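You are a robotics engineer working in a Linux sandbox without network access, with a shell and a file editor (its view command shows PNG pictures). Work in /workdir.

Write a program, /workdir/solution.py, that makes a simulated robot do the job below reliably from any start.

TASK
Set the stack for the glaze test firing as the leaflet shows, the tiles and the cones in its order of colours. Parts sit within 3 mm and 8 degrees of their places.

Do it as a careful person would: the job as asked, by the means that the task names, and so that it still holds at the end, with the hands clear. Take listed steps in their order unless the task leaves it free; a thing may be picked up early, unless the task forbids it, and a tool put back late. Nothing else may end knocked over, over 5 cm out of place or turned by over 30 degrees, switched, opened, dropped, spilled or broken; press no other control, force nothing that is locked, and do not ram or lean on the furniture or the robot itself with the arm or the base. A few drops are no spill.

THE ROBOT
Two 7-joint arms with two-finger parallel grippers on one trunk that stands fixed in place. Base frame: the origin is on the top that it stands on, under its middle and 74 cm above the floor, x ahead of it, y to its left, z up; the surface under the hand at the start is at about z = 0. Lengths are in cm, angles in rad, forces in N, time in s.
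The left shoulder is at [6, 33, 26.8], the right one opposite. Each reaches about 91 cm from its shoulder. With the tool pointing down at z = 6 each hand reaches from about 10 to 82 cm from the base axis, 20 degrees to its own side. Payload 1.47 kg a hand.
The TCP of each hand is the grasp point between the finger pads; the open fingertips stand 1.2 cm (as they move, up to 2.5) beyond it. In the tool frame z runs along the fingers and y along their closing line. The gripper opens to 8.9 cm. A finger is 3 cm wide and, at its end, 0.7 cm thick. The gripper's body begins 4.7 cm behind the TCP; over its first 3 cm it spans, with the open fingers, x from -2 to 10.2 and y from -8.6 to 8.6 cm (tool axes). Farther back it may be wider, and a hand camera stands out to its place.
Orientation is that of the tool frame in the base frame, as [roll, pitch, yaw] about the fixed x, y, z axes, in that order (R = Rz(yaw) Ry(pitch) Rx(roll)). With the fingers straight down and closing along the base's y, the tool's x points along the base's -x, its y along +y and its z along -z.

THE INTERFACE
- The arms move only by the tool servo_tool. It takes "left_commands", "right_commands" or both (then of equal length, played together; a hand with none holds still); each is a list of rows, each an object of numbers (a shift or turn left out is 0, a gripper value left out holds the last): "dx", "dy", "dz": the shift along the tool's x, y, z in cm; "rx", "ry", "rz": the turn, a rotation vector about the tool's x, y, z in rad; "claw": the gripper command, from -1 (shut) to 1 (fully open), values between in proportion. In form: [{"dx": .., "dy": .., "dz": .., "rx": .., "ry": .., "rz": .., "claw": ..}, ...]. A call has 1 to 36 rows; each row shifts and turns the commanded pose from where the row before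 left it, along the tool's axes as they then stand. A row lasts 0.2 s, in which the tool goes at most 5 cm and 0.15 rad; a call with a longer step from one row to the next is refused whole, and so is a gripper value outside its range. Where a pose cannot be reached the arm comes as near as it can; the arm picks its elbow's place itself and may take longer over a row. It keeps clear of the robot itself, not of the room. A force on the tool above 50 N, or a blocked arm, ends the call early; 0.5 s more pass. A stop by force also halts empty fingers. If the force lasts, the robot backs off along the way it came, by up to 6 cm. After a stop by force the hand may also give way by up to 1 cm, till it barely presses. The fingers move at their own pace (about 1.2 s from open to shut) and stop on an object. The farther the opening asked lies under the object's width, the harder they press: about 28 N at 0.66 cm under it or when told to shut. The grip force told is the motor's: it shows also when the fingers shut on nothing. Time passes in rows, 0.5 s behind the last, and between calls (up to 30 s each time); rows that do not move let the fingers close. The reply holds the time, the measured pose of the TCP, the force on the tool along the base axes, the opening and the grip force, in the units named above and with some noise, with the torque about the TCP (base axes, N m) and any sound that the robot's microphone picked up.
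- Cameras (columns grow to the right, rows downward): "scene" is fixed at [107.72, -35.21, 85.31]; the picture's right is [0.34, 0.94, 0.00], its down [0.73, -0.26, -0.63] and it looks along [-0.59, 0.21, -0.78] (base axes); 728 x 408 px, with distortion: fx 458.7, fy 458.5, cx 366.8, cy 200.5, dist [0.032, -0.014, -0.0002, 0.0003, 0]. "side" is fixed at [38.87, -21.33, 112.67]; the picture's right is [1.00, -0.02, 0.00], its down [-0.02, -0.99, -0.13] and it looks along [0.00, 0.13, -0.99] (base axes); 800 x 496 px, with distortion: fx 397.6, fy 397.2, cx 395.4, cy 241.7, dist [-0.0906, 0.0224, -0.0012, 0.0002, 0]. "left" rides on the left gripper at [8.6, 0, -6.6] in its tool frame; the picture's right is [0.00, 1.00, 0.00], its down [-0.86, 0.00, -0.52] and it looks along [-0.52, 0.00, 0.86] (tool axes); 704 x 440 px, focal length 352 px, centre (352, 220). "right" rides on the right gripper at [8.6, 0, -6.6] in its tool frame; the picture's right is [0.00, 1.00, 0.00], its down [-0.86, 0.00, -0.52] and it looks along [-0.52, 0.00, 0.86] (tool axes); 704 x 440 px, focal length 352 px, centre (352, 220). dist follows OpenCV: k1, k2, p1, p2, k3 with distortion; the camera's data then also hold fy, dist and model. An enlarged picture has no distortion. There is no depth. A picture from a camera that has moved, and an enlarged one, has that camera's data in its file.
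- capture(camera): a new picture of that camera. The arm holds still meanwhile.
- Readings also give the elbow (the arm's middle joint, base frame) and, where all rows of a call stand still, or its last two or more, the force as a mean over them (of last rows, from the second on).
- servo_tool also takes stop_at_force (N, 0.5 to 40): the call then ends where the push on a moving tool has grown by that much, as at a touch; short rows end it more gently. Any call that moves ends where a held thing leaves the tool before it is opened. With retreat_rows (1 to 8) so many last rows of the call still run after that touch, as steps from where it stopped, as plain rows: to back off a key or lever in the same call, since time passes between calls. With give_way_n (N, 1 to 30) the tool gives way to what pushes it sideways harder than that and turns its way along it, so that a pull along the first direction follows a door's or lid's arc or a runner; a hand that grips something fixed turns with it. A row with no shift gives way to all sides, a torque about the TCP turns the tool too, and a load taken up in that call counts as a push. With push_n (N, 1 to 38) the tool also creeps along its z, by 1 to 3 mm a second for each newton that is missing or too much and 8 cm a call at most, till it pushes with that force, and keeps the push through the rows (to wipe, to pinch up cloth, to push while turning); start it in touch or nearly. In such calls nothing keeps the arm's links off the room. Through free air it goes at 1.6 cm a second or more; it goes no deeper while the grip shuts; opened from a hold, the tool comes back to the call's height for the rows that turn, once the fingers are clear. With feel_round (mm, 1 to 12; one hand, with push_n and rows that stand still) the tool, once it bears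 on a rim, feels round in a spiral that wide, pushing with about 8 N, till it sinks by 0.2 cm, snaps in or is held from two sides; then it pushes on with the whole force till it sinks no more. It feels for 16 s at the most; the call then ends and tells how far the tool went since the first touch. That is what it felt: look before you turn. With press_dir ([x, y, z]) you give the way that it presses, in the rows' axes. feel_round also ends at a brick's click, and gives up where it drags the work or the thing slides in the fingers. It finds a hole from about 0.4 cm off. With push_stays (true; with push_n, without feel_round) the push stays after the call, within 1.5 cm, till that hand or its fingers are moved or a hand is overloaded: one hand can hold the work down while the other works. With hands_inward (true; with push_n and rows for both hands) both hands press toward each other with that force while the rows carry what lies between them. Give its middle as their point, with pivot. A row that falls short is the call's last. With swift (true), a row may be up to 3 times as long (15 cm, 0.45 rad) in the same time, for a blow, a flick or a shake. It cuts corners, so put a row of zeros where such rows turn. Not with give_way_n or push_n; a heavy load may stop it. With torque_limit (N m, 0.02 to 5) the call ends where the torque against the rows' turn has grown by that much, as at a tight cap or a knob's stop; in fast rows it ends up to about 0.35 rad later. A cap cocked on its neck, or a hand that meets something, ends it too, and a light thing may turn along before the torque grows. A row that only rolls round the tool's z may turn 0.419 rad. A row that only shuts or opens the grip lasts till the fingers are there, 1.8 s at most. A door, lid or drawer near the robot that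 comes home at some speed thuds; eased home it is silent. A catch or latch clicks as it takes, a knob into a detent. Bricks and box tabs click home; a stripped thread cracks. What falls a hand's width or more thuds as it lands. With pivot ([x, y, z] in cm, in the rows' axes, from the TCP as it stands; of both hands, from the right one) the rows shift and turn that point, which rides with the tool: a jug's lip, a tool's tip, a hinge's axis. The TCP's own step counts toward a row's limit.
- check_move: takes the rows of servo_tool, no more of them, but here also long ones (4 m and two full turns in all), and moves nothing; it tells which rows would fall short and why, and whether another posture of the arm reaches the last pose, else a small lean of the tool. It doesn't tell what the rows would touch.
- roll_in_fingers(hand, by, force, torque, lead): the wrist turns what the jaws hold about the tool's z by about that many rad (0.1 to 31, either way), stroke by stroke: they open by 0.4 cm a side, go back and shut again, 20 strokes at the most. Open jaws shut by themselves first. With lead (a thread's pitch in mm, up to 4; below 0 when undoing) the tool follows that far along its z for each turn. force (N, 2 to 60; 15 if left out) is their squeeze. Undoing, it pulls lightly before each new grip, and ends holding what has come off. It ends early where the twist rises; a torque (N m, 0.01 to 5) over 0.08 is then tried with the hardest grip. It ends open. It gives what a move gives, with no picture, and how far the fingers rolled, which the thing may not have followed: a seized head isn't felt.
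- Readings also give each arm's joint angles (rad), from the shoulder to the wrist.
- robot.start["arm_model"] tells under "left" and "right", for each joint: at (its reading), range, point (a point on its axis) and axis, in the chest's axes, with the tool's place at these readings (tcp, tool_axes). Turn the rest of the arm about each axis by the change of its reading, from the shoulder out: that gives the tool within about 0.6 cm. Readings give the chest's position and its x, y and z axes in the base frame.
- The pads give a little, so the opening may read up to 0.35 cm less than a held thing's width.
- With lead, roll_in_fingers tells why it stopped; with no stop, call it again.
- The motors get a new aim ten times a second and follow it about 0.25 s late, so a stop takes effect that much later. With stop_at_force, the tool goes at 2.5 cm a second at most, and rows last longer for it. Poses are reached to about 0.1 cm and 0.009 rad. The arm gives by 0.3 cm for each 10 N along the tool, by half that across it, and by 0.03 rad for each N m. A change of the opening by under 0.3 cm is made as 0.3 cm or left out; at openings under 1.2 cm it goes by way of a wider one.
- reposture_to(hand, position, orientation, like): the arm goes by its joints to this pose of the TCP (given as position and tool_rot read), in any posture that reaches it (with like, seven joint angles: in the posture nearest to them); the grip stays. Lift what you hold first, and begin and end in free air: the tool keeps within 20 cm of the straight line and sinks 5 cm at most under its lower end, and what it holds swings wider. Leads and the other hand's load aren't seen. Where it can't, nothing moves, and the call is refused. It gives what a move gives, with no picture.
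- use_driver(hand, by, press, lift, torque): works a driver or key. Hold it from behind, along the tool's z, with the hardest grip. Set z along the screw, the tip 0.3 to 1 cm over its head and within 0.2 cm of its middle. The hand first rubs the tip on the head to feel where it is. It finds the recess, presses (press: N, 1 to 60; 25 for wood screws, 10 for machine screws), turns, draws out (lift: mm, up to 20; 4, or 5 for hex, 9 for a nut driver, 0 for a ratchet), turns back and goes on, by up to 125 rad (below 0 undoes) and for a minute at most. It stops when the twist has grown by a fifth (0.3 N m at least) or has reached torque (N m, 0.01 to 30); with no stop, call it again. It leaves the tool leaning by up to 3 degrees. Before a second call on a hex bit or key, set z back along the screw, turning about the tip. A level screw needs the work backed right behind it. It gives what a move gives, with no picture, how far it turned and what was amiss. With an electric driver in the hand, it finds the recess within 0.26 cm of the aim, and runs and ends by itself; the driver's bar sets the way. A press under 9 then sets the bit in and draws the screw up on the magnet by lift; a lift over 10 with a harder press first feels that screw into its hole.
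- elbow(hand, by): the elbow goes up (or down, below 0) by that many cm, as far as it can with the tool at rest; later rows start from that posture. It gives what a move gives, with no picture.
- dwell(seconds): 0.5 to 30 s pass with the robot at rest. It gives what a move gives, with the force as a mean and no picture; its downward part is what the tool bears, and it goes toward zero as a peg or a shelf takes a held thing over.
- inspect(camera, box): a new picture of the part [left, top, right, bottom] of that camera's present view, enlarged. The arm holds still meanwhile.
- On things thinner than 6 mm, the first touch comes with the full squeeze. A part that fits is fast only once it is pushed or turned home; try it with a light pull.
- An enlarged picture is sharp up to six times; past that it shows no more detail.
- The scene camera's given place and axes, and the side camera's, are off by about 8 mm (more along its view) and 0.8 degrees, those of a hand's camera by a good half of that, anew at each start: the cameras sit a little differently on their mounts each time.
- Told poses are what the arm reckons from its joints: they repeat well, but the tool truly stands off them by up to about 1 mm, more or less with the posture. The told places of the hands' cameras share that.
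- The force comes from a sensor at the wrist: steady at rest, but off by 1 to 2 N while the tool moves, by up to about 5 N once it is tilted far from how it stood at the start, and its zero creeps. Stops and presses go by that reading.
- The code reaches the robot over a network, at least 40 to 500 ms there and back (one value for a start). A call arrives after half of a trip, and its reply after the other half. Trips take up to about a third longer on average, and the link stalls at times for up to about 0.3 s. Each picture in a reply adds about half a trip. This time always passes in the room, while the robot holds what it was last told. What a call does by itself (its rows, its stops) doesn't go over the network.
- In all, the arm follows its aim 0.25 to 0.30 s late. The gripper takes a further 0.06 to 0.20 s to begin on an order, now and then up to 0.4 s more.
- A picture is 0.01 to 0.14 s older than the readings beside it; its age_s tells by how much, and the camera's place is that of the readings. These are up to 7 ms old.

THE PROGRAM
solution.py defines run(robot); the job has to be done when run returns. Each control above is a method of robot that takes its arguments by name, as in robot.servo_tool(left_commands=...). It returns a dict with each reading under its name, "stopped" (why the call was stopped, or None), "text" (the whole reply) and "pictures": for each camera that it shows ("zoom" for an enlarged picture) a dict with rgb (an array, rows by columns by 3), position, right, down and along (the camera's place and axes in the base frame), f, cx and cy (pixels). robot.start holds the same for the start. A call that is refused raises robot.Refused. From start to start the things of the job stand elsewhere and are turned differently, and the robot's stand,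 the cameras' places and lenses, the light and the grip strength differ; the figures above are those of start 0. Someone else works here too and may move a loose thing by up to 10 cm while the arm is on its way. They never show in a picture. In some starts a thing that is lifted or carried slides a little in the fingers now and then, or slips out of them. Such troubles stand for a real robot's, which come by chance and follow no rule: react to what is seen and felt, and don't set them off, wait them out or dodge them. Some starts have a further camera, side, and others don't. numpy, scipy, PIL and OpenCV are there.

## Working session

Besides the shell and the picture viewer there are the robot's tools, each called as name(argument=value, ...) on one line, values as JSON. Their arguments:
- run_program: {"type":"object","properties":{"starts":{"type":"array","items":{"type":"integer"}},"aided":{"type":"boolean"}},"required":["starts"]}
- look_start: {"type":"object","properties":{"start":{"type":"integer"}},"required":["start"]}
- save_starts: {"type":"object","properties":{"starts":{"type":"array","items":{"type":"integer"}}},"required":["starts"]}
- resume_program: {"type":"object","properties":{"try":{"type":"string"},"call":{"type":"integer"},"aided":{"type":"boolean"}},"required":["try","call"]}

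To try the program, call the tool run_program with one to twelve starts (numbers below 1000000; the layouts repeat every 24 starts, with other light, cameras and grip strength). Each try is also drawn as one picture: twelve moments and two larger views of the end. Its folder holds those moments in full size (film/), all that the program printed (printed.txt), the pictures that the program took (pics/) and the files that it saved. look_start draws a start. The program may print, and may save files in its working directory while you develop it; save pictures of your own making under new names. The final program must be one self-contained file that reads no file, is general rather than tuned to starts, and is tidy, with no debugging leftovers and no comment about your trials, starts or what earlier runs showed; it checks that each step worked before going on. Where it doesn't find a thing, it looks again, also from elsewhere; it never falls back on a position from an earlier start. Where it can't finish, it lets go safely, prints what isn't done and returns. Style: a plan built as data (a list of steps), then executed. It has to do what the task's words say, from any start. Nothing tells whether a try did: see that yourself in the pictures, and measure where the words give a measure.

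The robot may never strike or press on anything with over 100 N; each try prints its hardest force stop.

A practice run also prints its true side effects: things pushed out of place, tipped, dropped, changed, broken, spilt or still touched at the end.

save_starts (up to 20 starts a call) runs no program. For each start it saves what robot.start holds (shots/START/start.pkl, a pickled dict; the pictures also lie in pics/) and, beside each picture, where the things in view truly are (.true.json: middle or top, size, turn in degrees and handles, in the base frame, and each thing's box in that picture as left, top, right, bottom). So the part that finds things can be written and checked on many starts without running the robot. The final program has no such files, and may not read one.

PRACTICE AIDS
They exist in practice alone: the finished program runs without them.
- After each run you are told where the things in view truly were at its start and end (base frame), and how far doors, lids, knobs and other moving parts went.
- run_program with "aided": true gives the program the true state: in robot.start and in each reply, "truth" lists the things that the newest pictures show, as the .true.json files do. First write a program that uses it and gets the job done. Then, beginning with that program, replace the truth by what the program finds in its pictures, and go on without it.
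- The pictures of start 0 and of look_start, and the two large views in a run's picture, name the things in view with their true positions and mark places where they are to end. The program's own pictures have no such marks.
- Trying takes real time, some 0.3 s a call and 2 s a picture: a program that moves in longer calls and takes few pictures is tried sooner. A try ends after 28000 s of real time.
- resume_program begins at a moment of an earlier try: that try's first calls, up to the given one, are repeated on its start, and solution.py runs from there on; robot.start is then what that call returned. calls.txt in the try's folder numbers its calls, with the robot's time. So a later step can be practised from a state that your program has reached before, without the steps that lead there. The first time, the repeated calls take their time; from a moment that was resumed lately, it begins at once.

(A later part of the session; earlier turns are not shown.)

View /workdir/tmp/b.png

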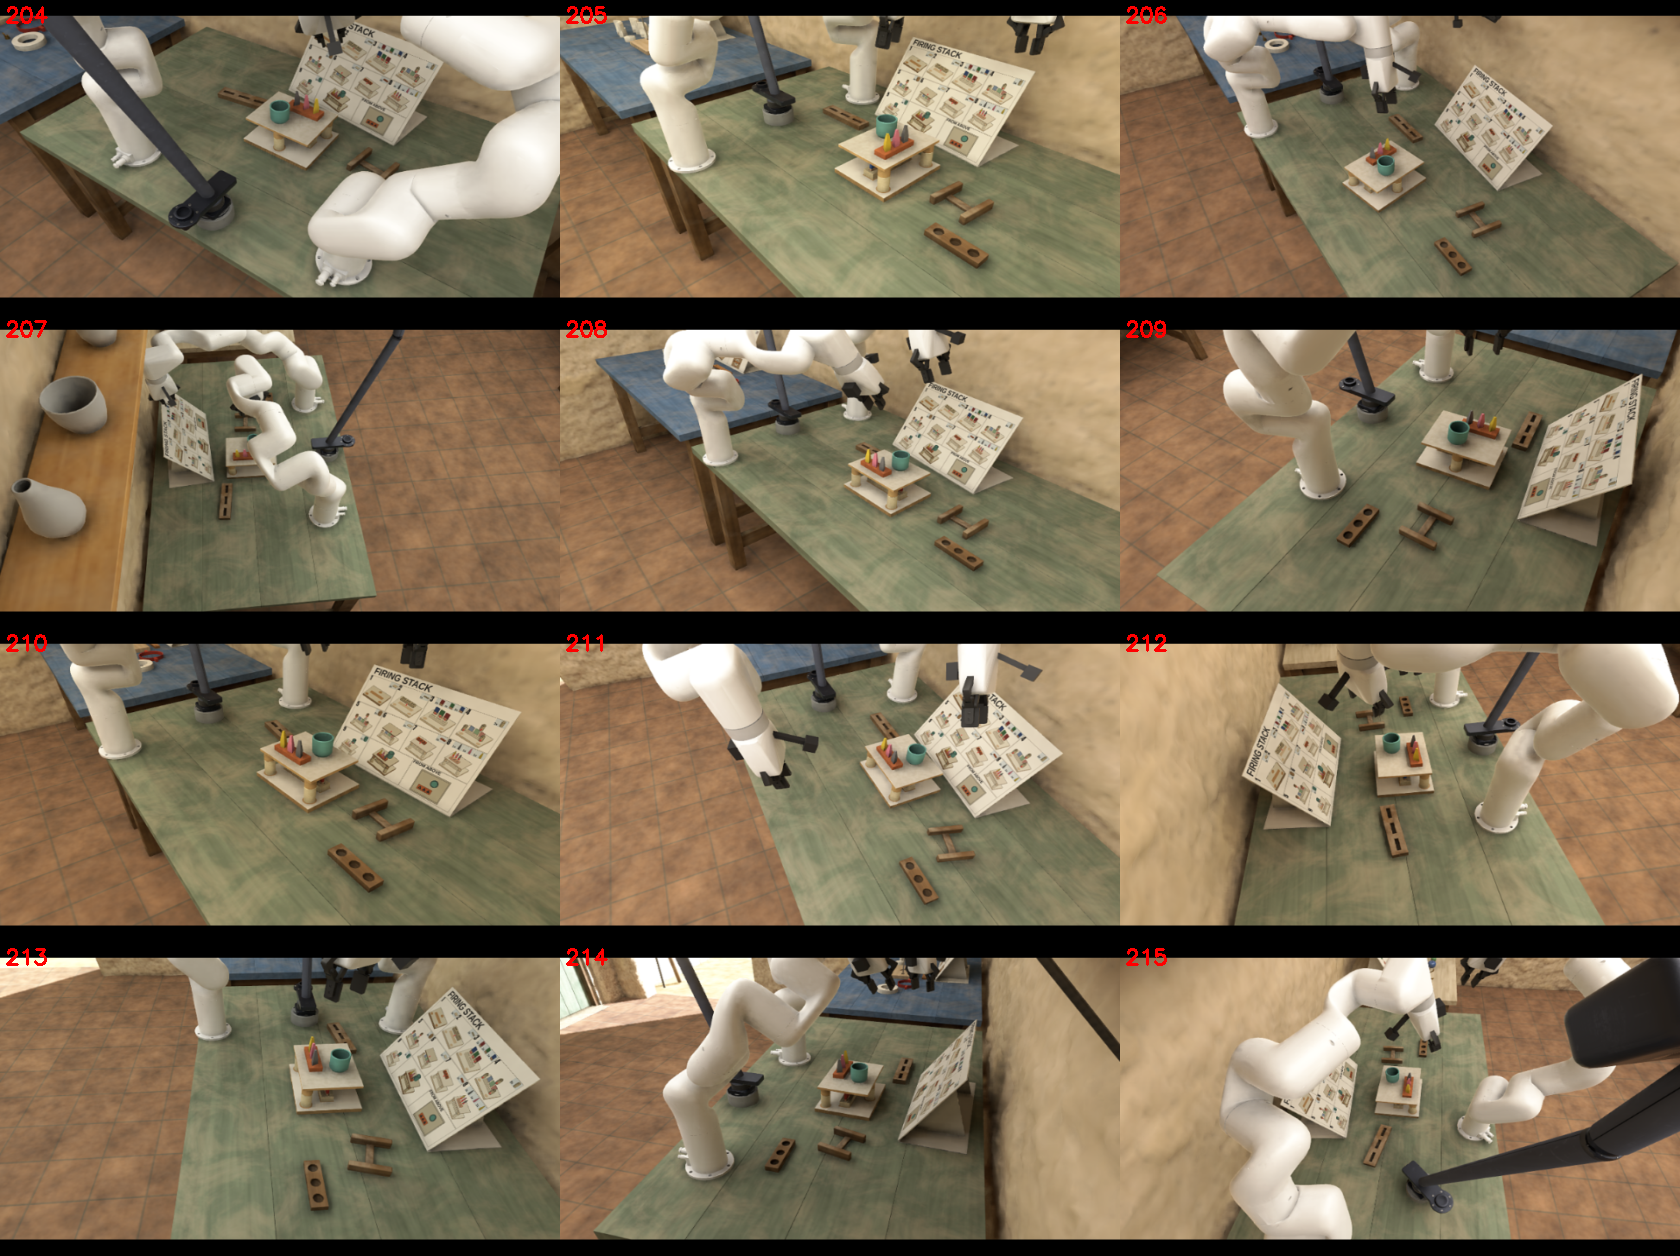

